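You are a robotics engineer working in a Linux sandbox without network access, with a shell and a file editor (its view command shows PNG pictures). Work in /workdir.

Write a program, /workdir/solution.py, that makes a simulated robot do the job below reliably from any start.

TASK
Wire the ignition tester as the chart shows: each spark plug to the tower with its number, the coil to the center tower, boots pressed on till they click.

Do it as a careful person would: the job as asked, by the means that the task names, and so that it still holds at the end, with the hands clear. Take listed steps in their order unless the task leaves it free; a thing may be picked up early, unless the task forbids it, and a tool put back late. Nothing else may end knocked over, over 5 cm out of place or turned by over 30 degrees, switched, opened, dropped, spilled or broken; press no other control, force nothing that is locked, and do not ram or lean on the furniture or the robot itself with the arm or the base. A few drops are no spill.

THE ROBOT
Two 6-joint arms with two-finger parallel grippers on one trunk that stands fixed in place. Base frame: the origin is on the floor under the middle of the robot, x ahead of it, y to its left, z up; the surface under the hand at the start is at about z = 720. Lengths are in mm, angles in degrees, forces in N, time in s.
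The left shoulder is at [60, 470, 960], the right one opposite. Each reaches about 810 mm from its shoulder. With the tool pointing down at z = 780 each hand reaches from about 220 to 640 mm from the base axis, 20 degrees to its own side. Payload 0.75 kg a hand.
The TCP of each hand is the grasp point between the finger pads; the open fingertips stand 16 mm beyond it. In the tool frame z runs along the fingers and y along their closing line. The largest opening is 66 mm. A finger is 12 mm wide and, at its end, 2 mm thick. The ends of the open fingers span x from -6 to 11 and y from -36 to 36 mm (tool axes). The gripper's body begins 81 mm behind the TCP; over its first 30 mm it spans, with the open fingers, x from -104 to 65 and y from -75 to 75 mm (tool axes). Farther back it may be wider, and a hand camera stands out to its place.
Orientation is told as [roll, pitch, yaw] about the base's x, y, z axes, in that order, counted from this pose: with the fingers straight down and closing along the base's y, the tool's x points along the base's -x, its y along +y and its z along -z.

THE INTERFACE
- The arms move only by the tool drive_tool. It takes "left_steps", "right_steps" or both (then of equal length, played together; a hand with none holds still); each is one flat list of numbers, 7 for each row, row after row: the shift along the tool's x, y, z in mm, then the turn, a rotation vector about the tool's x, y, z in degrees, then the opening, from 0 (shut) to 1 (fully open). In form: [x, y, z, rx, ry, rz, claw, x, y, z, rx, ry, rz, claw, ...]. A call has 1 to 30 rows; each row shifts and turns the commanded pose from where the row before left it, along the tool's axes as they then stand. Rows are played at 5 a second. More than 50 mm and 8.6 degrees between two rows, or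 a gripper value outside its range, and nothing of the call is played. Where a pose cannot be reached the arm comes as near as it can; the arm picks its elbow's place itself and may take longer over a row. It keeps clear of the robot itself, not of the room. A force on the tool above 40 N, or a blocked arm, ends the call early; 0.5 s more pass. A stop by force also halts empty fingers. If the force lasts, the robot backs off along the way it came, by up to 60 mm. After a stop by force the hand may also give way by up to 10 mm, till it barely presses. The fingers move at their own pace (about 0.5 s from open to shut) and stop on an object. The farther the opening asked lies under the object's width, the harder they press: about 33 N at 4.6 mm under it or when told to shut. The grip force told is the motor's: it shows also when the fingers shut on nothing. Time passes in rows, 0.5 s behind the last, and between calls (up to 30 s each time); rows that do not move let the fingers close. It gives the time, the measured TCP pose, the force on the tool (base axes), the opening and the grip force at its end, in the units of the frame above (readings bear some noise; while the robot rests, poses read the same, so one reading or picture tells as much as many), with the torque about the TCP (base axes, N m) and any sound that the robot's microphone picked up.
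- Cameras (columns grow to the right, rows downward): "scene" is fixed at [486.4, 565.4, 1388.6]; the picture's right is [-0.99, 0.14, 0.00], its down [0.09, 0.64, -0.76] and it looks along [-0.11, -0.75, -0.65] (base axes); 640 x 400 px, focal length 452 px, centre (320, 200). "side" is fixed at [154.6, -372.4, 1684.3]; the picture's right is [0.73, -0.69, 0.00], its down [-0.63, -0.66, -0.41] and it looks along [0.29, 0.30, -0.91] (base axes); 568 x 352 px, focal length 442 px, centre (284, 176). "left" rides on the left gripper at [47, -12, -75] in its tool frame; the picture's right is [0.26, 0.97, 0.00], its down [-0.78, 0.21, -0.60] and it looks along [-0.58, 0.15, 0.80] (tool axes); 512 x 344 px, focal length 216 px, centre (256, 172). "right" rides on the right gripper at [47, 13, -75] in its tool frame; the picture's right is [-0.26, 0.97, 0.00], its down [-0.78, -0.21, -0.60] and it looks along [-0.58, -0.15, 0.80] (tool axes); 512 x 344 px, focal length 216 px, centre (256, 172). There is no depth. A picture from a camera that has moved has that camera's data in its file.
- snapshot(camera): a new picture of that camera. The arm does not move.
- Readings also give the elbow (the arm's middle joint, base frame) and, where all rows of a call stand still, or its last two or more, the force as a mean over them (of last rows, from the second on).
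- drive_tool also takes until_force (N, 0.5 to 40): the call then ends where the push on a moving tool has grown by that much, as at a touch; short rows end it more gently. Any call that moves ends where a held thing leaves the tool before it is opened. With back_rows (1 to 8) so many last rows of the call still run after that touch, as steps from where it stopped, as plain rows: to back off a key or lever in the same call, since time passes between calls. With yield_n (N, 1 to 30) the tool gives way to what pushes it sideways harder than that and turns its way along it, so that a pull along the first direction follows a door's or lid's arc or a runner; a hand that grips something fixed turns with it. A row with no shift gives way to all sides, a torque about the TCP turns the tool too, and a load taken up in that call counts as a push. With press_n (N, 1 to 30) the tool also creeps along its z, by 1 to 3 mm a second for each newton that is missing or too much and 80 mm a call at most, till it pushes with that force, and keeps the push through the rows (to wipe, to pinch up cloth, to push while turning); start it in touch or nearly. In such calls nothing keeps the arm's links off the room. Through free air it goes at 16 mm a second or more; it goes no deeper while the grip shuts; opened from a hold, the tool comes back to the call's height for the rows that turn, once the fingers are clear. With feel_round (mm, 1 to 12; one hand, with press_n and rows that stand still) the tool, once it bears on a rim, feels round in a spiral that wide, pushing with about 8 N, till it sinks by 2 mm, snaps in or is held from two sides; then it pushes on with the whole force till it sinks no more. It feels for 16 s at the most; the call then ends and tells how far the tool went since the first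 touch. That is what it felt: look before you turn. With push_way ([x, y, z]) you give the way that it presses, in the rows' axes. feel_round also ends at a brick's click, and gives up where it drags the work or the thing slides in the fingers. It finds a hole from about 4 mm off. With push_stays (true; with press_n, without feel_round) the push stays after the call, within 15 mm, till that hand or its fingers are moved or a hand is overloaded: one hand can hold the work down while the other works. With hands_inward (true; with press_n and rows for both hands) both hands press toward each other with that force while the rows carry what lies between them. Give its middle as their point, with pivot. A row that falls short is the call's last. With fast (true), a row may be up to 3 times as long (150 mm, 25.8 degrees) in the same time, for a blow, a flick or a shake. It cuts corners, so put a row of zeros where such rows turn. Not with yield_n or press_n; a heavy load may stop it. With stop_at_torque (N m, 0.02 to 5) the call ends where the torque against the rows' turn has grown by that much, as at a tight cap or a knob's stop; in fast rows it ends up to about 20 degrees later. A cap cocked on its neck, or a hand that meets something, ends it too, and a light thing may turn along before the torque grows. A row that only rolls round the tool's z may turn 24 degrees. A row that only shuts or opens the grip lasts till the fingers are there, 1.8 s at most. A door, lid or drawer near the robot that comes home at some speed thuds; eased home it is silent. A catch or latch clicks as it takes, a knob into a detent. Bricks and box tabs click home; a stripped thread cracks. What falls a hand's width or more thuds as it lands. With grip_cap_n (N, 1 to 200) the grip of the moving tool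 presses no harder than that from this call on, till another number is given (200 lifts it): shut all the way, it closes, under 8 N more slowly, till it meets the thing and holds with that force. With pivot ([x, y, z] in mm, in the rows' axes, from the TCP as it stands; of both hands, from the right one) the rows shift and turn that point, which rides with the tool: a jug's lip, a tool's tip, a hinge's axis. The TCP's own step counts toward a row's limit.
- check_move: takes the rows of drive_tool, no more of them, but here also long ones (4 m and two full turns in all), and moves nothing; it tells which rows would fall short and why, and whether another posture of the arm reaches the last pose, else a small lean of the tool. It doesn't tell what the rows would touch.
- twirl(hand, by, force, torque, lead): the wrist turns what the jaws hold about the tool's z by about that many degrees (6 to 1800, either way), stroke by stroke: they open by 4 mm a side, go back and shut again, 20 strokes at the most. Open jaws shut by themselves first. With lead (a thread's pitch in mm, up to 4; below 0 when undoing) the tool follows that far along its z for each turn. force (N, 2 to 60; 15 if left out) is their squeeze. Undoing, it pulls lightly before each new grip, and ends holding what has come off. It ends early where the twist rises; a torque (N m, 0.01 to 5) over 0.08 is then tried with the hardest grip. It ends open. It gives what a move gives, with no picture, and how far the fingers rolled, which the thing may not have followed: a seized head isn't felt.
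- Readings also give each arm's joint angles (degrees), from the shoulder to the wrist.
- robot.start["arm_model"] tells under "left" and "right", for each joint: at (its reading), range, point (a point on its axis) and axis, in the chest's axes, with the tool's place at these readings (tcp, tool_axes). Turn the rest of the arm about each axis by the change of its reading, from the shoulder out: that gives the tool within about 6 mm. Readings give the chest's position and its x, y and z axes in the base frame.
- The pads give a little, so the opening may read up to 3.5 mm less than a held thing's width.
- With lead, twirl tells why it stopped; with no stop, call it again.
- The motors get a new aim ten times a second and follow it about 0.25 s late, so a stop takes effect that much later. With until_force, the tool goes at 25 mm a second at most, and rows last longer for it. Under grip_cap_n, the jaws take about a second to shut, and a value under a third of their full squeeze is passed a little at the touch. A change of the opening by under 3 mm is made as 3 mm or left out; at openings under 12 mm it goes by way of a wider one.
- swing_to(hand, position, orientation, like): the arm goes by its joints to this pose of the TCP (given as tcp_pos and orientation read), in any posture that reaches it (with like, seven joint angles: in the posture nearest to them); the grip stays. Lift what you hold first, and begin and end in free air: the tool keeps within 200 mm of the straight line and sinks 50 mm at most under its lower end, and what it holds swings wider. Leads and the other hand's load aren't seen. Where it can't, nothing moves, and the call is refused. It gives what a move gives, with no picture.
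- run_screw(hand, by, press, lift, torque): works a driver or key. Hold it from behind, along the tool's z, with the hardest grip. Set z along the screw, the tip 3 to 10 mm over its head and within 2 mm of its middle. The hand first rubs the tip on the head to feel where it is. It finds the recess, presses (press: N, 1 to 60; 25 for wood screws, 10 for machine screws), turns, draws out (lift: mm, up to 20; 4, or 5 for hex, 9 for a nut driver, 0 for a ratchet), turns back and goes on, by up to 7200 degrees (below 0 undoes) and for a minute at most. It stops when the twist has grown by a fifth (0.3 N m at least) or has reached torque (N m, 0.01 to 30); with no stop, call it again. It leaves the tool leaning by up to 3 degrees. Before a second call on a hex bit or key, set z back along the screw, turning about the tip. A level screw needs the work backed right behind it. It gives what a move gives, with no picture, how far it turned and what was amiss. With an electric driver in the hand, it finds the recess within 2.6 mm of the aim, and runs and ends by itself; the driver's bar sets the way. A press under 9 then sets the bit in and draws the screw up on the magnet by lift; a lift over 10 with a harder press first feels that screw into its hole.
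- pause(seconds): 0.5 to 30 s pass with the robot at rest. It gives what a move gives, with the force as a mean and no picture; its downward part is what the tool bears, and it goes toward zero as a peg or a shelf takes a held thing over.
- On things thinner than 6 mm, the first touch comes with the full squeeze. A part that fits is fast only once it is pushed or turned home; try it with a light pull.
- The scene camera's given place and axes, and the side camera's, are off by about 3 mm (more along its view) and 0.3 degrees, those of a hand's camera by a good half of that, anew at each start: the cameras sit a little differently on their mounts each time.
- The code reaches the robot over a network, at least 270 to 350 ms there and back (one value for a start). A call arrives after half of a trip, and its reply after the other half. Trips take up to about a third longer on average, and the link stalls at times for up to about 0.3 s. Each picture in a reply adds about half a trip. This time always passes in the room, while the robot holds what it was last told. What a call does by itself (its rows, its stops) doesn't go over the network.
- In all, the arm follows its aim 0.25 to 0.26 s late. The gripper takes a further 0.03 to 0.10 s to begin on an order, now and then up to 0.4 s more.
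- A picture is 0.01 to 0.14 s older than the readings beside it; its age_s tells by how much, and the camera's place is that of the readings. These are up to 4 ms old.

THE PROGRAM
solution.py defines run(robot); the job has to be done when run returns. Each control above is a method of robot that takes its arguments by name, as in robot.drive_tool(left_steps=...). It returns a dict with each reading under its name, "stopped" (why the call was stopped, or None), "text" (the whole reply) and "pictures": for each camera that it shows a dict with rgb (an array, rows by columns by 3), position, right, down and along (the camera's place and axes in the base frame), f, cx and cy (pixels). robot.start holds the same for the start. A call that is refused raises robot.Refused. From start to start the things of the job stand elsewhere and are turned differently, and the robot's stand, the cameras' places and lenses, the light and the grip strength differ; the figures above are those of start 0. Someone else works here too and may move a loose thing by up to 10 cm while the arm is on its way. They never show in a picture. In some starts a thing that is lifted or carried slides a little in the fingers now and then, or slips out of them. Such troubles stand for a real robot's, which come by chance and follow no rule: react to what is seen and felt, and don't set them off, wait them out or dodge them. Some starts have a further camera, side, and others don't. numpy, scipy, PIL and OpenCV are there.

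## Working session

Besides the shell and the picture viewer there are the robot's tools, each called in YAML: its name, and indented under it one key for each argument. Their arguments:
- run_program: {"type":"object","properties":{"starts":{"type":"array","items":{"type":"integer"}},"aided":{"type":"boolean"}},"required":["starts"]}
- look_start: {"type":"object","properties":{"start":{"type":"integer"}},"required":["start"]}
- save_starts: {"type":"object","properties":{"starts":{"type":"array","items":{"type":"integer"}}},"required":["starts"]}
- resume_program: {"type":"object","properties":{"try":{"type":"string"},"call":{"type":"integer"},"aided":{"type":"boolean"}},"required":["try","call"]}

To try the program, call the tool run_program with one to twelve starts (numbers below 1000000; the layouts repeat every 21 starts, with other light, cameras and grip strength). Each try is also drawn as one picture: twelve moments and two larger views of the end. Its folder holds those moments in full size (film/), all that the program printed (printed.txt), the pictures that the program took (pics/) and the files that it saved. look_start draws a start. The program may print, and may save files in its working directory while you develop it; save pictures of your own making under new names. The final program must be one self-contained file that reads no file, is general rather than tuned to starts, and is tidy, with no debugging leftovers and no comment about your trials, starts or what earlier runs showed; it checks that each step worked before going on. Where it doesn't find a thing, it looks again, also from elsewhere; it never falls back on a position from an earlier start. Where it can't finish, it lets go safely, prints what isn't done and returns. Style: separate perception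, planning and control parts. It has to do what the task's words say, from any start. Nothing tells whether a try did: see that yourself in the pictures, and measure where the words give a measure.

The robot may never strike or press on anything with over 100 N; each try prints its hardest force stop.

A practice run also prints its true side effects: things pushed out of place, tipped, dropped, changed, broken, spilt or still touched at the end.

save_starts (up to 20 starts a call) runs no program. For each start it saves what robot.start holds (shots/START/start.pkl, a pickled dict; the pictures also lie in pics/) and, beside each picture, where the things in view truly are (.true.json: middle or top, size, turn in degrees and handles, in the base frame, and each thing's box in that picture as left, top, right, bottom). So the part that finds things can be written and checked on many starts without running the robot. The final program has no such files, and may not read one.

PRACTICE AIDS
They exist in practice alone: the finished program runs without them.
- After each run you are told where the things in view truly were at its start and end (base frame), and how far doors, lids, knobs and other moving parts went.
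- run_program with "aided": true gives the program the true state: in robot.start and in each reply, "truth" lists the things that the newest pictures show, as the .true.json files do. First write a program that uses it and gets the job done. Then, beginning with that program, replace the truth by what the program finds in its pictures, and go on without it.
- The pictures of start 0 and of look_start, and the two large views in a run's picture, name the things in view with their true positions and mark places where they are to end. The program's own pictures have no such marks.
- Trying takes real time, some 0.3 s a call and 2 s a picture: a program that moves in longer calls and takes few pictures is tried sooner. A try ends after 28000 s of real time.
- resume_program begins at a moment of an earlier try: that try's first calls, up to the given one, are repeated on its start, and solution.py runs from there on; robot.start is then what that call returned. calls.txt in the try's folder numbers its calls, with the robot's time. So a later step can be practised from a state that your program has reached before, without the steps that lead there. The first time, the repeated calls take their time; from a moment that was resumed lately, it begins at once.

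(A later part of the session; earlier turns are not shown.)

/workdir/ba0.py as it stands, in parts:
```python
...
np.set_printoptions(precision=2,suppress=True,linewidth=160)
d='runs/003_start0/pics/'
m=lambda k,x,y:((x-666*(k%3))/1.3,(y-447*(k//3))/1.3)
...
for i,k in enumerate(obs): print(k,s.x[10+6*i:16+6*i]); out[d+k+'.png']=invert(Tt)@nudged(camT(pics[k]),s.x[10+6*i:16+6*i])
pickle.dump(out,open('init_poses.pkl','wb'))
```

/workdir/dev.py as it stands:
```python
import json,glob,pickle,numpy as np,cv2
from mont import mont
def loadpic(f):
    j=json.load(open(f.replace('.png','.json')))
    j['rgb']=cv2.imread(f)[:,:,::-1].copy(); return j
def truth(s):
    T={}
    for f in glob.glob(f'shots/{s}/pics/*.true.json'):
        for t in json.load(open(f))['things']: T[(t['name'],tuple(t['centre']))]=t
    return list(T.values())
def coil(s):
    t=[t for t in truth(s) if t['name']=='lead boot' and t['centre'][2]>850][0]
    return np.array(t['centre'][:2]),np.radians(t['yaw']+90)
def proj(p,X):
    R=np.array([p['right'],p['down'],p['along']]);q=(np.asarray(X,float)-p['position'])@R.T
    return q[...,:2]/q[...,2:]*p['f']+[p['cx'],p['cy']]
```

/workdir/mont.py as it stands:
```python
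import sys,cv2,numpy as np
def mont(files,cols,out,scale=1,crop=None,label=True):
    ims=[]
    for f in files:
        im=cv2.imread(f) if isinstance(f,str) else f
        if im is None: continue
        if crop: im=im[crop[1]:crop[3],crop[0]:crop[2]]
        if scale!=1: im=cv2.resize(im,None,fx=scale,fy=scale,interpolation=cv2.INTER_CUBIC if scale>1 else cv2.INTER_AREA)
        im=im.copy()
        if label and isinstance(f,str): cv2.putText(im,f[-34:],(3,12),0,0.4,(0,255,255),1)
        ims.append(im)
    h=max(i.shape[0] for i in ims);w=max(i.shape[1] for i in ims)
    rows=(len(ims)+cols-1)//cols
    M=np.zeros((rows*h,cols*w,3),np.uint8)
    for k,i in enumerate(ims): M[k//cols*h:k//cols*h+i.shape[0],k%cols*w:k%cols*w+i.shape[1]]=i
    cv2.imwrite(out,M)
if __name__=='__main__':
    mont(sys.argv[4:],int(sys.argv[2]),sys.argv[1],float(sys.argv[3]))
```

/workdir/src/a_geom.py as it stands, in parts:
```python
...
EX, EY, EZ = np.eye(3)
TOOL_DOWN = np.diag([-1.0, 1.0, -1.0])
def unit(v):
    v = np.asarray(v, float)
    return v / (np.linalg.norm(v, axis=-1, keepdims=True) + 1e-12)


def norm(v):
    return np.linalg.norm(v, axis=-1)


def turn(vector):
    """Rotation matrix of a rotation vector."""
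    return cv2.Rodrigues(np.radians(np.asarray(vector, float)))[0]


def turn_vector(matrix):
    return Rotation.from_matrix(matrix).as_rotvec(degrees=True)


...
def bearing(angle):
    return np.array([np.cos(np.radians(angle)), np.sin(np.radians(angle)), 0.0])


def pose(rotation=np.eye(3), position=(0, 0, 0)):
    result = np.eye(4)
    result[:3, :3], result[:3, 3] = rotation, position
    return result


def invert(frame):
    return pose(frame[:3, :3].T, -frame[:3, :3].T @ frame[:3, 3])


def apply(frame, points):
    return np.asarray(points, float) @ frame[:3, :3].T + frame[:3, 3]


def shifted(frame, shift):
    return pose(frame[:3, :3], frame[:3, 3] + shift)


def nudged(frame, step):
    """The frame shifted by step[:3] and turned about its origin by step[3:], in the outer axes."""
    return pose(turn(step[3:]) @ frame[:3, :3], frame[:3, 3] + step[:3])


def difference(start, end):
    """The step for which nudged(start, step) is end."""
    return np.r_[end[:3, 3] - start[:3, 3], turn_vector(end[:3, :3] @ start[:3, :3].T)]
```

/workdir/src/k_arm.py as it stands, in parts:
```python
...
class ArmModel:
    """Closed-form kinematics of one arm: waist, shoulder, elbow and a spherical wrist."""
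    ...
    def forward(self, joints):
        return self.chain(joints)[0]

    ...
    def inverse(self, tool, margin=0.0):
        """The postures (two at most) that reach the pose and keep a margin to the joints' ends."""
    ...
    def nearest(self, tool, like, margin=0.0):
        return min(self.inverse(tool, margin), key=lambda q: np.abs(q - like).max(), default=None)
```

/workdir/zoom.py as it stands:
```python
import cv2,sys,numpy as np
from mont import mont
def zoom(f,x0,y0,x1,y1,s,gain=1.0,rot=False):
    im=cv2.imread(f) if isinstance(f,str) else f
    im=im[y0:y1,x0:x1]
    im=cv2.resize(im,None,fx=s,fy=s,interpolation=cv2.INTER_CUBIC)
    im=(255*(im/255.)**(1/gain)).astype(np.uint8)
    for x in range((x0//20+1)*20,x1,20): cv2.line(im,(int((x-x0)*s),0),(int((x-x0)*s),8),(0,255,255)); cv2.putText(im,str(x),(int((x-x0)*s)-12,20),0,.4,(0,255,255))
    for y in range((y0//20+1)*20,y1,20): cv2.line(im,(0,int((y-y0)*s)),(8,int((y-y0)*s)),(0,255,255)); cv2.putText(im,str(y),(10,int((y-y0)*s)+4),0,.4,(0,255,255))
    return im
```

```bash
cd /workdir; cat > model0.py <<'E'
import sys; sys.path.insert(0,'src')
from a_geom import *
from dev import *
np.set_printoptions(precision=2,suppress=True,linewidth=160)
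def camT(p): return pose(Rotation.from_matrix(np.array([p['right'],p['down'],p['along']]).T).as_matrix(),p['position'])
def ortho(f,T,c,zs,half=16,s=12):
    """picture resampled on the vertical plane through c that faces the camera"""
    p=loadpic(f);d=unit(np.r_[T[:2,3]-c,0]);u=np.cross(EZ,d)
    a,z=np.meshgrid(np.arange(-half,half,1/s),np.arange(zs[1],zs[0],-1/s))
    X=np.r_[c,0]+a[...,None]*u+z[...,None]*EZ
    q=apply(invert(T),X);q=(q[...,:2]/q[...,2:]*p['f']+[p['cx']-.5,p['cy']-.5]).astype(np.float32)
    im=cv2.remap(p['rgb'][:,:,::-1],q[...,0],q[...,1],cv2.INTER_CUBIC);im=(255*(im/255.)**.75).astype(np.uint8)
    for zz in range(zs[0],zs[1],5):
        y=int((zs[1]-zz)*s);cv2.line(im,(0,y),(25,y),(0,255,255));cv2.putText(im,str(zz),(26,y+4),0,.45,(0,255,255))
    for aa in range(-half//5*5,half,5): x=int((aa+half)*s);cv2.line(im,(x,0),(x,20),(0,255,255));cv2.putText(im,str(aa),(x-8,34),0,.45,(0,255,255))
    print(f,T[:3,3],np.degrees(np.arctan2(T[2,3]-np.mean(zs),norm(T[:2,3]-c))))
    return im
if __name__=='__main__':
    P=pickle.load(open('init_poses.pkl','rb'));d='runs/003_start0/pics/'
    g=lambda k,c,zs,**kw:ortho(d+k+'_right.png',P[d+k+'_right.png'],np.array(c,float),zs,**kw)
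    mont([g('021',(-44,0),(90,140)),g('021',(31.2,-31.2),(90,140)),g('021',(31.2,31.2),(90,140)),g('030',(0,-228.8),(35,85)),g('028',(0,-128.8),(35,85))],5,'v/a.png')
E
python3 model0.py
```

```text
runs/003_start0/pics/021_right.png [-122.43    5.16  148.99] 23.383641092726684
runs/003_start0/pics/021_right.png [-122.43    5.16  148.99] 12.14905128196884
runs/003_start0/pics/021_right.png [-122.43    5.16  148.99] 12.304280210699533
runs/003_start0/pics/030_right.png [-131.89 -186.39   87.66] 11.291334882055843
runs/003_start0/pics/028_right.png [-127.18 -117.73  111.35] 21.91139372969239
```

View /workdir/v/a.png

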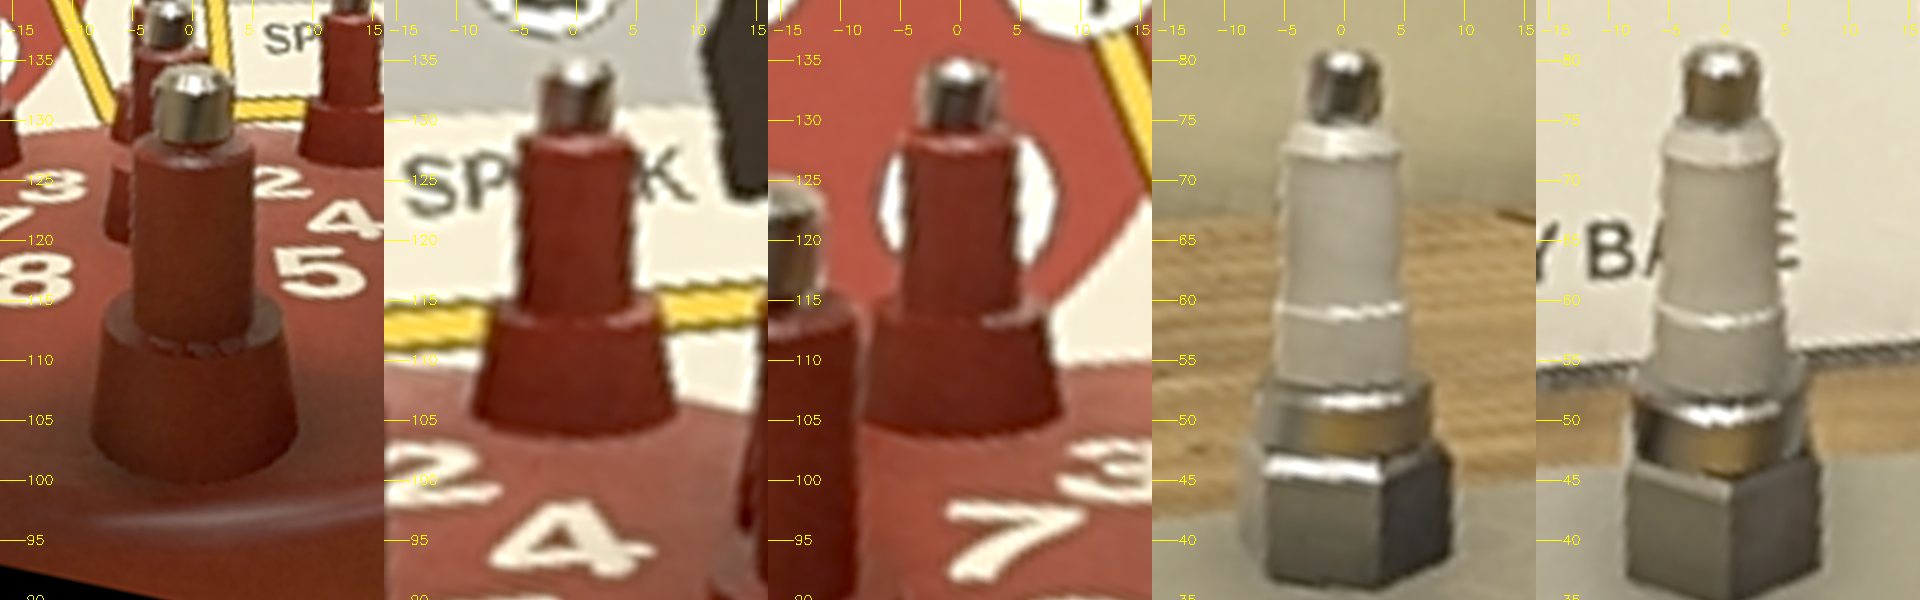

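```bash
cd /workdir; cat > src/b_shapes.py <<'E'
from a_geom import *  # DEV


class Part:
    """A convex solid between two rings of corners, with the look of its surface."""

    def __init__(self, low, high, look):
        self.look, self.sides = look, len(low)
        self.corners = np.vstack([low, high]).astype(float)
        low, high = self.corners[:self.sides], self.corners[self.sides:]
        i = np.arange(self.sides)
        j, n = np.roll(i, -1), self.sides
        normals = unit(np.vstack([np.cross(high[j] - low[i], high[i] - low[j]),
                                  np.cross(low[n // 3] - low[0], low[2 * n // 3] - low[0]),
                                  np.cross(high[n // 3] - high[0], high[2 * n // 3] - high[0])]))
        anchors = np.vstack([low, low[0], high[0]])
        self.normals = normals * np.sign(np.sum((anchors - self.corners.mean(0)) * normals, 1))[:, None]
        self.offsets = (self.corners @ self.normals.T).max(0)
        self.edges = np.r_[np.c_[i, j], np.c_[i + n, j + n], np.c_[j, j + n]]
        self.faces = np.r_[np.c_[i, 0 * i + n], np.c_[i, 0 * i + n + 1], np.c_[i, j]]
        self.sharp = np.sum(self.normals[self.faces[:, 0]] * self.normals[self.faces[:, 1]], 1) < 0.3

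    def placed(self, frame, look=None):
        corners = apply(frame, self.corners)
        return Part(corners[:self.sides], corners[self.sides:], look or self.look)

    def depth_along(self, eye, rays):
        """Where the rays from the eye enter the solid; infinite where they miss it."""
        slope = rays @ self.normals.T
        t = (self.offsets - self.normals @ eye) / np.where(np.abs(slope) < 1e-9, 1e-9, slope)
        enter = np.where(slope < 0, t, 0.0).max(1)
        return np.where(enter < np.where(slope >= 0, t, np.inf).min(1), enter, np.inf)

    def distance(self, points):
        """Distance from the solid; a little too small beside its edges, negative inside."""
        return (points @ self.normals.T - self.offsets).max(-1)


def box(xs, ys, zs, look):
    ring = np.array([[xs[0], ys[0]], [xs[1], ys[0]], [xs[1], ys[1]], [xs[0], ys[1]]])
    return Part(np.c_[ring, [zs[0]] * 4], np.c_[ring, [zs[1]] * 4], look)


def lathe(centre, profile, look, sides=20):
    """The solids of a profile of (height, radius) pairs turned about an upright axis."""
    angles = np.arange(sides) * 2 * np.pi / sides
    circle = np.c_[np.cos(angles), np.sin(angles)] * 2 / (1 + np.cos(np.pi / sides))
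    rings = [np.c_[np.add(centre, circle * radius), [height] * sides] for height, radius in profile]
    return [Part(a, b, look) for a, b in zip(rings, rings[1:]) if a[0, 2] != b[0, 2]]
E
cat > src/d_vision.py <<'E'
from b_shapes import *  # DEV


class Picture:
    """One picture with its pinhole model. A camera pose has the axes right, down, along."""

    def __init__(self, data):
        self.rgb = np.asarray(data["rgb"], np.float32)
        self.height, self.width = self.rgb.shape[:2]
        self.focal, self.centre = data["f"], np.array([data["cx"], data["cy"]]) - 0.5
        axes = np.array([data["right"], data["down"], data["along"]]).T
        self.told = pose(Rotation.from_matrix(axes).as_matrix(), data["position"])
        self.camera = self.told
        smooth = cv2.GaussianBlur(self.rgb, (0, 0), 0.6)
        red, green, blue = np.moveaxis(np.log(smooth + 8), 2, 0)
        ramp = lambda value, low, high: np.clip((value - low) / (high - low), 0, 1)
        self.light = (red + green + blue) / 3
        self.red = ramp(red - green, 0.42, 0.80)
        self.yellow = ramp(green - blue, 0.78, 1.08) * ramp(red - green, 0.52, 0.42)
        self.blue = ramp(blue - red, 0.25, 0.60)
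        self.tones = np.dstack([self.light, 1.5 * (red - green), 1.5 * (green - blue)])

    def project(self, points, camera):
        local = (np.asarray(points, float) - camera[:3, 3]) @ camera[:3, :3]
        return local[..., :2] / np.maximum(local[..., 2:], 1e-3) * self.focal + self.centre

    def rays(self, pixels, camera):
        flat = (np.asarray(pixels, float) - self.centre) / self.focal
        return unit(np.concatenate([flat, np.ones(flat.shape[:-1] + (1,))], -1) @ camera[:3, :3].T)

    def shows(self, points, camera, border=3):
        pixels = self.project(points, camera)
        ahead = (np.asarray(points, float) - camera[:3, 3]) @ camera[:3, 2] > 15
        return ahead & np.all((pixels > border) & (pixels < [self.width - 1 - border, self.height - 1 - border]), -1)

    @staticmethod
    def read(image, pixels):
        pixels = np.asarray(pixels, np.float32)
        grid = pixels.reshape(len(pixels), -1, 2)
        values = cv2.remap(image, grid[..., 0], grid[..., 1], cv2.INTER_LINEAR, borderMode=cv2.BORDER_REPLICATE)
        return values.reshape(pixels.shape[:-1] + image.shape[2:])


def first_hits(parts, picture, camera, pixels):
    """For each pixel the index of the nearest part (-1 for none) and its distance."""
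    rays, eye = picture.rays(pixels, camera), camera[:3, 3]
    index, depth = np.full(len(pixels), -1), np.full(len(pixels), np.inf)
    for k, part in enumerate(parts):
        corners = picture.project(part.corners, camera)
        near = np.flatnonzero(np.all((pixels >= corners.min(0)) & (pixels <= corners.max(0)), 1))
        if len(near):
            t = part.depth_along(eye, rays[near])
            nearer = t < depth[near]
            index[near[nearer]], depth[near[nearer]] = k, t[nearer]
    return index, depth


class Outline:
    """Points on the visible edges of some parts, with their outward directions in the picture."""

    def __init__(self, parts, screens, picture, camera, spacing=3.0):
        eye, found = camera[:3, 3], []
        for k, part in enumerate(parts):
            front = (part.normals @ eye > part.offsets)[part.faces]
            rim = front[:, 0] != front[:, 1]
            chosen = np.flatnonzero(rim | (front[:, 0] & part.sharp))
            found.append(np.c_[part.corners[part.edges[chosen]].reshape(-1, 6), [k] * len(chosen), rim[chosen], chosen])
        found = np.vstack(found)
        a, b = found[:, :3], found[:, 3:6]
        length = norm(np.cross(b - a, unit((a + b) / 2 - eye))) / norm((a + b) / 2 - eye) * picture.focal
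        total = np.cumsum(length)
        marks = np.arange(spacing / 2, total[-1], spacing)
        edge = np.searchsorted(total, marks)
        share = 1 - (total[edge] - marks) / length[edge]
        points = a[edge] + (b - a)[edge] * share[:, None]
        seen = picture.shows(points, camera)
        edge, points, share = edge[seen], points[seen], share[seen]
        owner, rim = found[edge, 6].astype(int), found[edge, 7] > 0
        pixels = picture.project(points, camera)
        along = unit(picture.project(points + unit(b - a)[edge] * 0.2, camera) - pixels)
        normals = np.c_[along[:, 1], -along[:, 0]]
        middles = picture.project(np.array([part.corners.mean(0) for part in parts]), camera)
        normals *= np.sign(np.sum((pixels - middles[owner]) * normals, 1))[:, None]
        everything = list(parts) + list(screens)
        hits, depths = first_hits(everything, picture, camera, np.r_[pixels - 0.3 * normals, pixels + 2 * normals])
        looks = np.array([part.look for part in everything] + ["none"])
        count, distance = len(pixels), norm(points - eye)
        inner, outer = looks[hits[:count]], looks[hits[count:]]
        step = depths[count:] - distance
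        keep = (hits[:count] == owner) & (inner != "screen") & (outer != "screen") & (step > -3)
        keep &= (inner != outer) | (rim & (step > 8) & (inner != "dark")) | (~rim & (inner == "block"))
        self.points, self.normals = points[keep], normals[keep]
        self.inner, self.outer = inner[keep], outer[keep]
        self.debug = np.c_[owner, found[edge, 8], share][keep]  # DEV

    def contrast(self, picture, pixels):
        """How much each of the pixels (points x places x 2) looks like its point's edge: 0 to 1."""
        n = self.normals[:, None]
        t = n[..., ::-1] * [1, -1]
        inside, outside = pixels - 0.8 * n, pixels + 0.8 * n
        across = picture.read(picture.tones, outside) - picture.read(picture.tones, inside)
        along = picture.read(picture.tones, pixels + 0.8 * t) - picture.read(picture.tones, pixels - 0.8 * t)
        strength = np.maximum(norm(across) - 1.5 * norm(along), 0)
        score = strength / (strength + 0.15)
        red_in, red_out = (picture.read(picture.red, pixels + side * 2 * n) for side in (-1, 1))
        is_red, on_red = (self.inner == "red")[:, None], (self.outer == "red")[:, None]
        score *= np.where(is_red, 0.15 + 0.85 * red_in, 1 - 0.7 * red_in)
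        score *= np.where(on_red, 0.15 + 0.85 * red_out, 1 - 0.5 * red_out)
        score *= np.where((self.inner == "dark")[:, None] & (across[..., 0] < 0), 0.1, 1)
        return score
E
cat > fitmodel.py <<'E'
from model0 import *
from d_vision import *
PAR=dict(plx0=-56,plx1=70,ply0=-333,ply1=207,plz=6,bx0=-29,bx1=15,by0=-307.5,by1=-102.4,bz=41,p1=-129,dp=50,hexz=50,hexr=8.5,colz=55,colr=7,insr=5.5,slz=76,slr=5,tipz=84,tipr=3.2,
 R=44,c0z=70,c0r=60,c1z=101,c1r=58,c2z=106,c2r=56,c3z=108.5,c3r=50,t0r=8.6,t1z=118.5,t1r=7.2,t2z=132.5,t2r=5,ttz=138.5,coily=150,coilr=28,coilz=108,lbz0=12,lbz1=37,lbw=10.5,bodyr=58,bodyz=62)
def build(p):
    g=type('P',(),p)
    P=[box((g.plx0,g.plx1),(g.ply0,g.ply1),(0,g.plz),'plate'),box((g.bx0,g.bx1),(g.by0,g.by1),(g.plz,g.bz),'block')]
    for i in range(4):
        c=(0,g.p1-g.dp*i)
        P+=lathe(c,[(g.bz,g.hexr),(g.hexz,g.hexr),(g.hexz,g.colr),(g.colz,g.colr)],'steel',12)
        P+=lathe(c,[(g.colz,g.insr),(g.slz-13,g.insr),(g.slz-13,g.slr),(g.slz,g.slr),(g.slz+2,g.slr-1.2)],'china',12)
        P+=lathe(c,[(g.slz+2,g.tipr),(g.tipz-1.2,g.tipr),(g.tipz,g.tipr-1.2)],'steel',12)
        P+=[box((g.bx0-.3,g.bx0),(c[1]-g.lbw,c[1]+g.lbw),(g.lbz0,g.lbz1),'label')]
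    P+=lathe((0,0),[(g.c0z,g.c0r),(g.c1z,g.c1r),(g.c2z,g.c2r),(g.c3z,g.c3r)],'red',40)
    P+=lathe((0,0),[(g.bodyz,g.bodyr),(g.c0z,g.bodyr)],'screen',20)+lathe((0,0),[(g.plz,30),(g.bodyz,45)],'screen',12)
    for c in [(0,0)]+[-g.R*bearing(45*i)[:2] for i in range(8)]:
        P+=lathe(c,[(g.c3z,g.t0r),(g.t1z,g.t1r),(g.t1z,g.t2r),(g.t2z,g.t2r)],'red',12)
        P+=lathe(c,[(g.t2z,g.tipr),(g.ttz-1.2,g.tipr),(g.ttz,g.tipr-1.2)],'steel',12)
    P+=lathe((0,g.coily),[(g.plz,g.coilr),(g.coilz,g.coilr)],'coil',24)
    P+=lathe((0,g.coily),[(g.coilz,9),(157,9),(171,5)],'dark',12)
    return P
def jac(pic,T,X,n):
    """pixel shift along n per camera step (mm, deg; outer axes)"""
    u0=pic.project(X,T)
    return np.stack([np.sum((pic.project(X,nudged(T,e*.01))-u0)*n,1)/.01 for e in np.eye(6)],1)
def measure(o,pic,T,L):
    s=np.arange(-L,L+.01,.5);u=pic.project(o.points,T)
    c=o.contrast(pic,u[:,None]+s[None,:,None]*o.normals[:,None])
    k=np.clip((c*np.exp(-.5*(s/(.7*L))**2)).argmax(1),1,len(s)-2);i=np.arange(len(k))
    a,b,d=c[i,k-1],c[i,k],c[i,k+1];ok=(b>=a)&(b>=d)&(b>.12)
    return s[k]+.5*np.clip(.5*(a-d)/(a-2*b+d-1e-9),-1,1),b*ok
def refine(parts,scr,pic,T,Ls=(8,5,3,2,2),sig=np.array([10,10,10,3,3,3.])):
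    T0=T
    for L in Ls:
        o=Outline(parts,scr,pic,T,2.5)
        r,w=measure(o,pic,T,L);J=jac(pic,T,o.points,o.normals);d=np.zeros(6);e0=difference(T0,T)
        for _ in range(6):
            W=w/(1+((r-J@d)/(.3*L))**2)**2
            d=np.linalg.solve(J.T@(J*W[:,None])+np.diag(1/sig**2),J.T@(W*r)-e0/sig**2)
        T=nudged(T,d)
    return T
def draw(pic,o,T,s=2,rw=None):
    im=cv2.resize(pic.rgb[:,:,::-1].astype(np.uint8),None,fx=s,fy=s,interpolation=cv2.INTER_CUBIC)
    for i,u in enumerate(pic.project(o.points,T)):
        col=(0,255,0) if rw is None or (rw[1][i]>0 and abs(rw[0][i])<.8) else (255,0,255)
        cv2.circle(im,tuple(int(x) for x in (u+.5)*s*4),3,col,-1,16,2)
    return im
def fingers(pic,T):
    out=[]
    for poly in ([(0,218),(186,141),(196,158),(160,344),(0,344)],[(327,105),(512,116),(512,344),(440,344),(327,125)]):
        r=pic.rays(np.array(poly),T);r=r/(r@T[:3,2])[:,None]
        out.append(Part(T[:3,3]+r*20,T[:3,3]+r*21,'screen'))
    return out
if __name__=='__main__':
    import os
    V=[]
    for f,T in pickle.load(open('init_poses.pkl','rb')).items():
        if '025' in f: continue
        pic=Picture(loadpic(f));T=shifted(T,[0,0,4]);V.append([f,pic,T,T,np.array([10,10,10,3,3,3.]),True])
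    for s in range(20):
        c,a=coil(s); Tt=pose(turn(EZ*np.degrees(a)),[*c,720])@pose(position=[0,-150,0])
        for cam in('scene','side'):
            f=f'shots/{s}/pics/000_{cam}.png';pic=Picture(loadpic(f));T=invert(Tt)@pic.told;V.append([f,pic,T,T,np.array([6,6,3,.3,.3,.5]),False])
    p=dict(PAR);names=list(p)
    for it,L in enumerate([4,3,3,2,2,1.5,1.5,1.5]):
        parts=build(p);dp=[build({**p,n:p[n]+.05}) for n in names]
        CC=[np.vstack([q.corners for q in pp]) for pp in [parts]+dp];off=np.cumsum([0]+[len(q.corners) for q in parts])
        H=np.eye(len(names))/9;b=np.array([PAR[n]-p[n] for n in names])/9;sc=[]
        for v in V:
            f,pic,T,T0,sig,hand=v
            scr=fingers(pic,T) if hand else []
            T=v[2]=refine(parts,scr,pic,T,(6,4,L) if it==0 else (L,L),sig)
            o=Outline(parts,scr,pic,T,2.5);r,w=measure(o,pic,T,L);W=w/(1+(r/(.3*L))**2)**2*(1 if hand else .4)
            sc.append(np.mean((w>0)&(abs(r)<.8)))
            ow=o.debug[:,0].astype(int);E=np.array([parts[k].edges[int(e)] for k,e in zip(ow,o.debug[:,1])])+off[ow][:,None];t=o.debug[:,2:]
            U=[pic.project(C[E[:,0]]*(1-t)+C[E[:,1]]*t,T) for C in CC]
            A=np.stack([np.sum((u-U[0])*o.normals,1)/.05 for u in U[1:]],1);J=jac(pic,T,o.points,o.normals)
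            Hc=np.linalg.inv(J.T@(J*W[:,None])+np.diag(1/sig**2));B=A.T@(J*W[:,None])
            H+=A.T@(A*W[:,None])-B@Hc@B.T;b+=A.T@(W*r)-B@Hc@(J.T@(W*r)-difference(T0,T)/sig**2)
        d=np.linalg.solve(H,b)
        for n,x in zip(names,d):p[n]+=x
        print(it,np.mean(sc[:9]),np.mean(sc[9:]))
    sd=np.sqrt(np.diag(np.linalg.inv(H)))
    print(', '.join(f'{n}={p[n]:.2f}' for n in names));print(sd)
    print(np.mean([difference(v[3],v[2]) for v in V[9:]],0),np.std([difference(v[3],v[2]) for v in V[9:]],0))
    pickle.dump((p,[(v[0],v[2]) for v in V]),open('fit.pkl','wb'))
    parts=build(p);ims=[]
    for k in (0,1,4,5,8,11):
        f,pic,T,_,_,hand=V[k];o=Outline(parts,fingers(pic,T) if hand else [],pic,T,2.5);im=draw(pic,o,T,2,measure(o,pic,T,2));ims.append(im[:420,:1000] if hand else im[240:800,300:1000][:, :].transpose(1,0,2)[100:520])
    mont(ims,2,'v/a.png')
E
time python3 fitmodel.py
```

```text
0 0.39847375067424123 0.4802894431592103
1 0.4259430562744923 0.5017838402008531
2 0.4442431555906559 0.5077212594409206
3 0.398858769756574 0.45563610739905674
4 0.4125000117375232 0.46058560369718915
5 0.38651762754348523 0.41687150058787514
6 0.387863581999562 0.41908835456636684
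7 0.3874290100426083 0.41714881313180185
plx0=-54.49, plx1=69.26, ply0=-333.14, ply1=204.55, plz=6.49, bx0=-29.49, bx1=15.82, by0=-307.07, by1=-102.03, bz=40.15, p1=-129.20, dp=49.95, hexz=48.57, hexr=8.43, colz=54.42, colr=7.81, insr=5.49, slz=75.07, slr=5.10, tipz=82.80, tipr=3.45, R=43.80, c0z=67.72, c0r=58.59, c1z=102.41, c1r=56.19, c2z=103.97, c2r=55.66, c3z=108.58, c3r=50.02, t0r=8.30, t1z=116.87, t1r=6.85, t2z=130.19, t2r=4.69, ttz=135.25, coily=149.14, coilr=27.47, coilz=110.26, lbz0=11.92, lbz1=36.20, lbw=11.05, bodyr=58.00, bodyz=62.00
[0.14 0.17 0.38 0.35 0.38 0.11 0.15 0.38 0.24 0.36 0.25 0.1  0.78 0.12 0.38 0.14 0.13 0.39 0.11 0.42 0.09 0.11 0.75 0.19 1.06 0.16 0.59 0.17 1.05 2.6  0.33
 0.79 0.27 0.42 0.06 0.43 0.3  0.18 0.72 0.4  0.37 0.08 3.   3.  ]
[ 1.51 -1.43  1.13 -0.02  0.08  0.08] [4.25 3.35 2.51 0.16 0.18 0.38]
real	0m31.393s
user	0m53.848s
sys	0m0.717s
```

View /workdir/v/a.png

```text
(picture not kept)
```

```bash
cd /workdir
python3 - <<'E'
import re
s=open('/workdir/src/d_vision.py').read()
s=s.replace('''        self.tones = np.dstack([self.light, 1.5 * (red - green), 1.5 * (green - blue)])
''','''        self.smooth = smooth
        self.tones = np.dstack([self.light, 1.5 * (red - green), 1.5 * (green - blue)])
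''')
s+='''
    def match(self, picture, pixels, reach):
        """For each point the offset along its normal of the likeliest edge, and that edge's contrast."""
        steps = np.arange(-reach - 1.25, reach + 1.3, 0.5)
        n = self.normals[:, None]
        line = pixels[:, None] + steps[None, :, None] * n
        profile = sum(picture.read(picture.smooth, line + side * n[..., ::-1] * [1, -1]) for side in (-0.8, 0, 0.8))
        slope = norm(profile[:, 3:] - profile[:, :-3])
        a, b, c = slope[:, :-2], slope[:, 1:-1], slope[:, 2:]
        offsets = (steps[2:-3] + 0.25) + np.clip(0.25 * (a - c) / np.minimum(a - 2 * b + c, -1e-6), -0.3, 0.3)
        score = self.contrast(picture, pixels[:, None] + offsets[..., None] * n) * ((b >= a) & (b >= c))
        best = (score * np.exp(-0.5 * (offsets / (0.7 * reach)) ** 2)).argmax(1)
        rows = np.arange(len(best))
        return offsets[rows, best], np.where(score[rows, best] > 0.12, score[rows, best], 0)
'''
open('/workdir/src/d_vision.py','w').write(s)
s=open('/workdir/fitmodel.py').read()
a=s.index('def measure');b=s.index('def refine')
s=s[:a]+'def measure(o,pic,T,L): return o.match(pic,pic.project(o.points,T),L)\n'+s[b:]
s=s.replace("Ls=(8,5,3,2,2)","Ls=(8,5,3,2,2)").replace("[4,3,3,2,2,1.5,1.5,1.5]","[4,4,3,3,3,2,2,2,2,2]").replace("(1 if hand else .4)","(1 if hand else .1)").replace('/9;b=','/25;b=').replace("for n in names])/9","for n in names])/25")
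open('/workdir/fitmodel.py','w').write(s)
E
export OMP_NUM_THREADS=1 OPENBLAS_NUM_THREADS=1; time python3 fitmodel.py
```

```text
0 0.49833609318685984 0.6086763867954271
1 0.5505525572200176 0.637197122771689
2 0.5824370690717395 0.6563578058764985
3 0.6259743189638685 0.6610727117573252
4 0.6345140742817553 0.6607600723802647
5 0.6468467162787246 0.6718271711311614
6 0.6563705950968127 0.6738181492003356
7 0.660618868394996 0.6761010877381339
8 0.6581814642850502 0.6767358924219822
9 0.6552835915703944 0.6765959302323392
plx0=-55.30, plx1=70.03, ply0=-335.98, ply1=206.39, plz=1.70, bx0=-30.24, bx1=15.14, by0=-307.84, by1=-102.54, bz=36.29, p1=-130.15, dp=50.36, hexz=44.88, hexr=8.46, colz=50.72, colr=7.40, insr=5.52, slz=71.18, slr=5.04, tipz=79.02, tipr=3.28, R=44.02, c0z=64.53, c0r=59.15, c1z=98.70, c1r=56.49, c2z=99.41, c2r=56.37, c3z=103.70, c3r=50.75, t0r=8.47, t1z=110.70, t1r=7.50, t2z=125.69, t2r=4.94, ttz=131.53, coily=150.12, coilr=27.14, coilz=106.35, lbz0=7.66, lbz1=31.98, lbw=11.05, bodyr=58.00, bodyz=62.00
[0.15 0.2  0.46 0.44 0.44 0.1  0.15 0.46 0.21 0.43 0.24 0.1  0.97 0.1  0.44 0.13 0.09 0.44 0.07 0.46 0.06 0.1  0.67 0.16 2.14 0.19 0.51 0.13 0.99 1.62 0.31
 0.63 0.18 0.46 0.05 0.45 0.34 0.17 1.2  0.46 0.44 0.07 5.   5.  ]
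[ 2.49 -0.57 -0.32 -0.07  0.08  0.06] [6.56 3.66 5.2  0.26 0.27 0.39]
real	0m43.790s
user	0m42.067s
sys	0m0.900s
```

View /workdir/v/a.png

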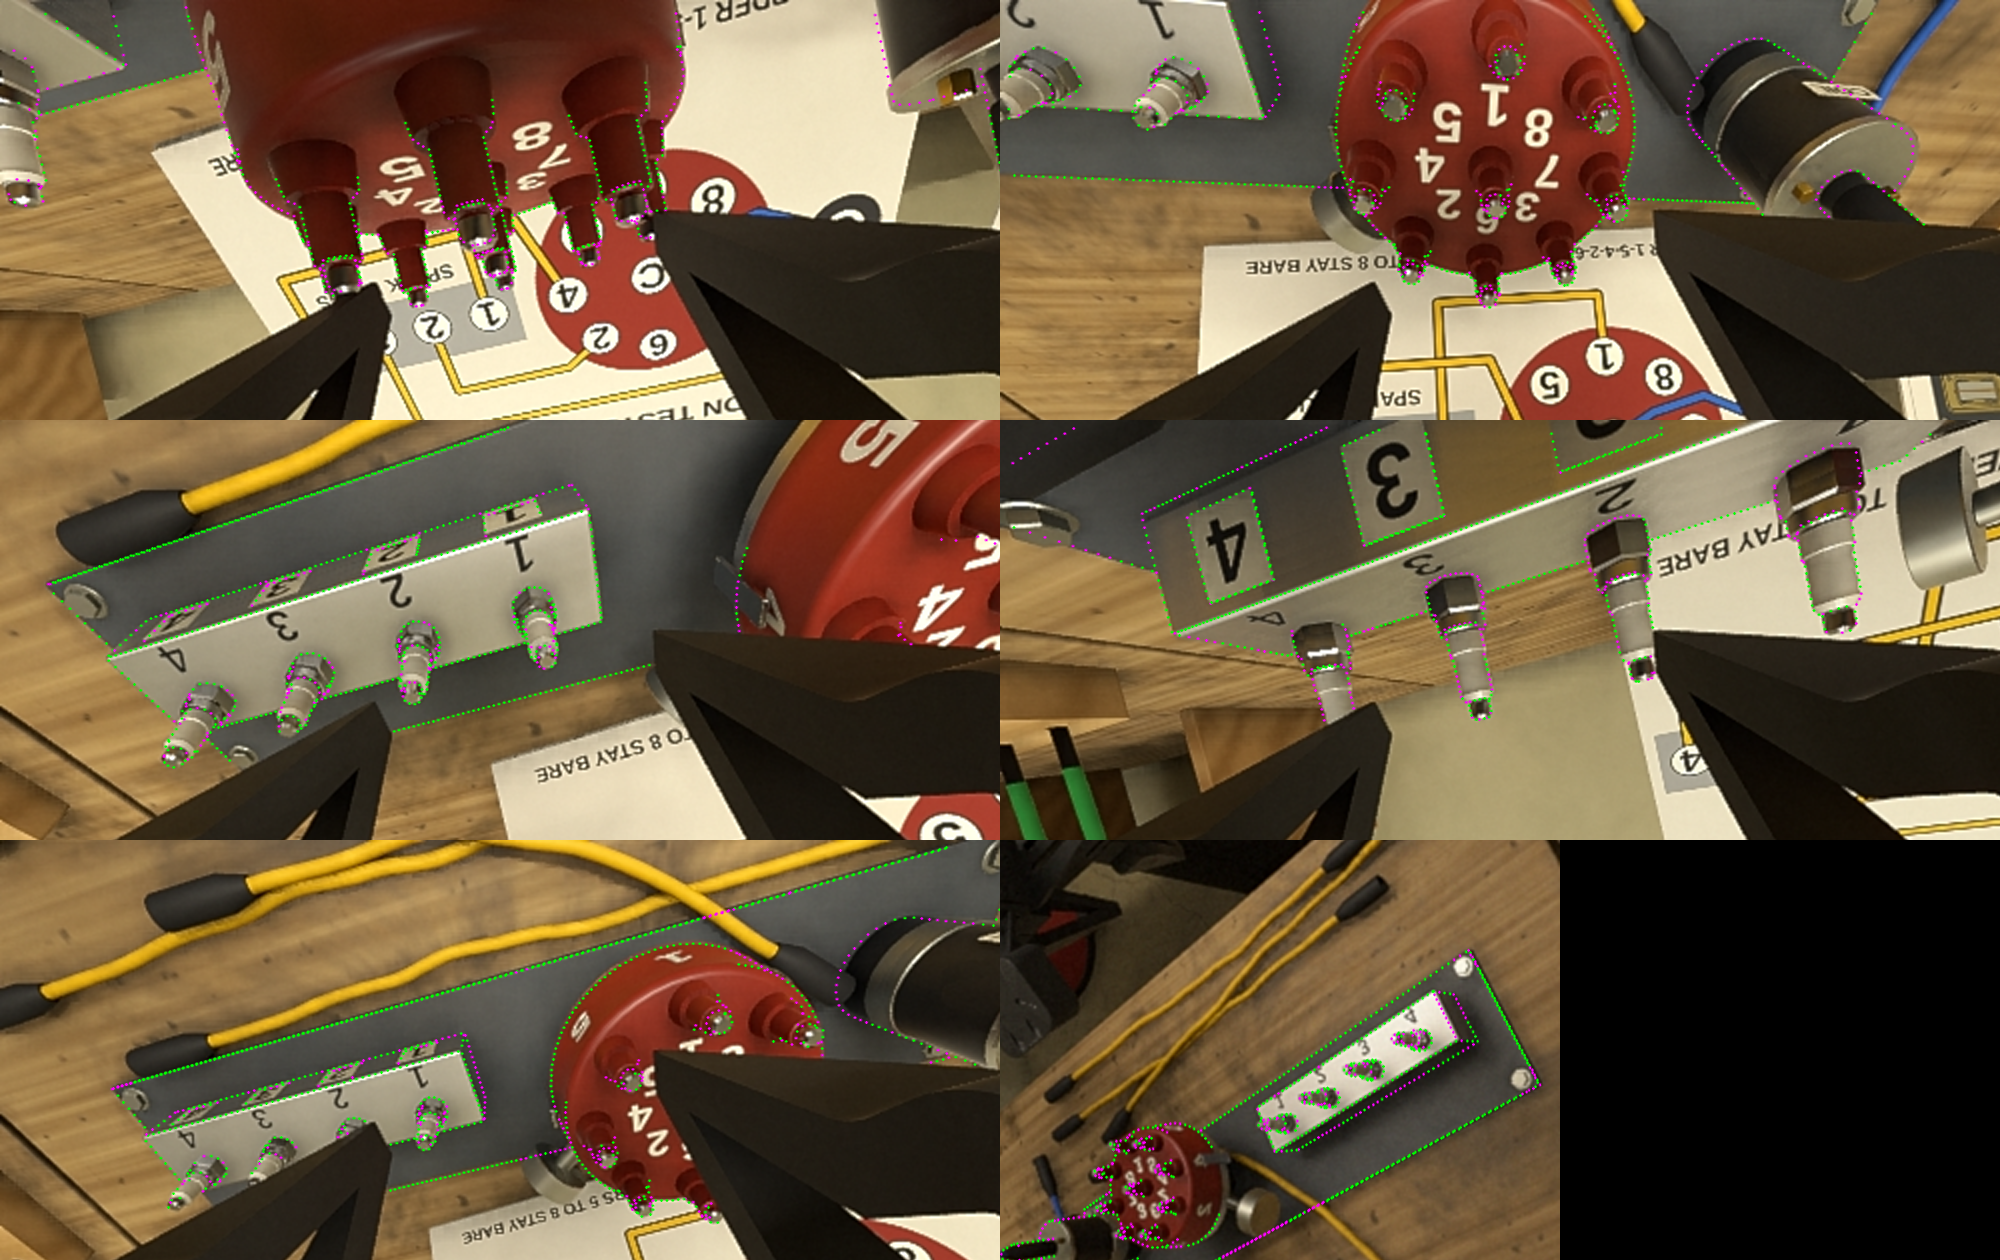

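```bash
cd /workdir; cat > xlib.py <<'E'
import sys,pickle,os; sys.path[:0]=['/workdir/src','/workdir']
from k_arm import *
np.set_printoptions(precision=2,suppress=True,linewidth=200)
def P(p,r): return pose(Rotation.from_euler('xyz',r,degrees=True).as_matrix()@TOOL_DOWN,p)
def grasp_axes(m,h,theta):
    """tool axes: boot mouth direction m, tool z leans from m toward h by theta; camera on the mouth side"""
    t=np.radians(theta);z=np.cos(t)*m+np.sin(t)*h;x=np.sin(t)*m-np.cos(t)*h
    return np.stack([x,np.cross(z,x),z],1)
class Rig:
    def __init__(s,robot):
        s.robot=robot;s.st=robot.start;s.log=[]
        s.arm={h:XArm(s,h) for h in('left','right')}
    def snap(s,c,tag=''):
        r=s.robot.snapshot(camera=c)
        if 'truth' in r: s.st['truth']=r['truth']
        s.log.append(dict(cam=c,tag=tag,st={k:v for k,v in s.st.items() if k!='pictures'},pic=r['pictures'][c],aim={h:a.aim for h,a in s.arm.items()}))
        return r['pictures'][c]
    def save(s): pickle.dump(s.log,open('log.pkl','wb'))
    def boots(s):
        t=s.st['truth'];t=t['things'] if isinstance(t,dict) else t
        return [b for b in t if b['name']=='lead boot']
class XArm:
    def __init__(s,rig,h):
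        s.rig=rig;s.h=h;s.m=ArmModel(rig.st,h) if 'arm_model' in rig.st else ArmModel(pickle.load(open('/workdir/shots/0/start.pkl','rb')),h);s.aim=s.tool;s.g=rig.st[h+'_grip_width']/66 if rig.st[h+'_grasp_force']<5 else 0
    @property
    def tool(s): return P(s.rig.st[s.h+'_tcp_pos'],s.rig.st[s.h+'_orientation'])
    @property
    def q(s): return np.array(s.rig.st[s.h+'_joint angles'])[s.m.REAL_JOINTS]
    @property
    def force(s): return np.array(s.rig.st.get(s.h+'_mean force',s.rig.st[s.h+'_force']))
    def play(s,poses,g=None,**kw):
        if g is not None: s.g=g
        for k in range(0,len(poses),30):
            rows=[]
            for T in poses[k:k+30]:
                d=invert(s.aim)@T;rows+=list(d[:3,3])+list(turn_vector(d[:3,:3]))+[min(1,s.g)];s.aim=T
            st=s.rig.st=s.rig.robot.drive_tool(**{s.h+'_steps':[float(x) for x in rows]},**kw)
            extra=[l for l in st['text'].split('\n') if not l.startswith(('t:','left_','right_','chest',s.h+' joints allow'))]
            if extra: print('   !',st['t'],extra)
            if 'measured one' in st['text'] or 'short by' in st['text']: s.aim=s.tool;return False
        return True
    def line(s,T,step=35,ang=7,g=None,rest=0,**kw):
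        d=difference(s.aim,T);n=int(max(1,np.ceil(norm(d[:3])/step),np.ceil(norm(d[3:])/ang)))
        return s.play([nudged(s.aim,d*(i+1)/n) for i in range(n)]+[T]*rest,g,**kw)
    def joint(s,T,like=None,g=None,rest=0):
        q0=s.m.nearest(s.aim,s.q);q0=s.q if q0 is None else q0
        q1=s.m.nearest(T,q0 if like is None else like,2)
        if q1 is None: print('unreachable',T[:3,3]);return False
        for n in range(1,90):
            Ts=[s.aim]+[s.m.forward(q0+(q1-q0)*(i+1)/n) for i in range(n)];D=np.array([difference(a,b) for a,b in zip(Ts,Ts[1:])])
            if norm(D[:,:3]).max()<40 and norm(D[:,3:]).max()<8 and abs(q1-q0).max()/n<12: break
        ok=s.play(Ts[1:]+[Ts[-1]]*rest,g)
        if abs(s.q-q1).max()>5: print('   posture off',s.q,q1)
        return ok
def tester_from_truth(rig):
    t=[t for t in rig.boots() if t['centre'][2]>850][0]
    return pose(turn(EZ*(t['yaw']+90)),[*t['centre'][:2],720])@pose(position=[0,-150,0])
E
cat > solution.py <<'E'
import sys; sys.path.insert(0,'/workdir')
from xlib import *
def run(robot):
    rig=Rig(robot);R,L=rig.arm['right'],rig.arm['left'];Tt=tester_from_truth(rig)
    rng=np.random.default_rng(int(Tt[0,3]*7))
    L.joint(P([330,300,1000],[0,0,0]))
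    R.joint(P([400,-250,1000],[0,0,0]))
    for g in (1,.6,.27,0):
        R.line(R.aim,g=g,rest=3);rig.snap('right','fingers')
    for g in (.6,.27,0):
        L.line(L.aim,g=g,rest=3);rig.snap('left','fingers')
    R.g=.27;L.g=1
    def at(p,head,th): return Tt@pose(grasp_axes(-EZ,bearing(head),th),p)
    R.joint(at([-44,0,230],0,50))
    q=R.m.nearest(R.aim,R.q);H=[]
    for k in [.25]*10+[-.25]*20+[.25]*12:
        q=q+k;R.play([R.m.forward(q)]*2);H.append(np.r_[q,R.q,R.m.nearest(R.tool,R.q),R.force,rig.st['right_wrist_torque'],rig.st['t']])
    np.save('hyst.npy',H)
    R.g=.6
    for k in range(26):
        post=[(-44,0,136),(0,-44,136),(31,-31,136),(31,31,136),(0,0,136),(0,-130,83),(0,-180,83),(0,-230,83),(0,-280,83)][k%9]
        T=at(np.add(post,[*rng.uniform(-5,5,2),rng.uniform(42,55)]),rng.uniform(-25,20) if k<18 else rng.uniform(20,60),rng.uniform(45,55))
        if not R.m.inverse(T,3): continue
        R.joint(shifted(R.aim,[0,0,max(0,930-R.aim[2,3])]));R.joint(shifted(T,[0,0,930-T[2,3]]));R.joint(T,rest=1);rig.snap('right','post');print(k,R.q)
    R.joint(shifted(R.aim,[0,0,max(0,950-R.aim[2,3])]));R.joint(P([400,-200,980],[0,0,0]),like=np.array([30,0,90,0,80,30]),g=1)
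    for k in range(12):
        T=P([rng.uniform(330,450),rng.uniform(-380,0),rng.uniform(900,1000)],[rng.uniform(-25,25),rng.uniform(-15,10),rng.uniform(-60,60)])
        if R.joint(T,rest=1): rig.snap('right','top')
    R.joint(P([380,-300,1000],[0,0,0]))
    for k in range(10):
        T=P([rng.uniform(330,430),rng.uniform(0,200),rng.uniform(930,1000)],[rng.uniform(-25,10),rng.uniform(-20,10),rng.uniform(-60,30)])
        if L.joint(T,rest=1): rig.snap('left','top')
    rig.save()
E
```

```text
(no output)
```

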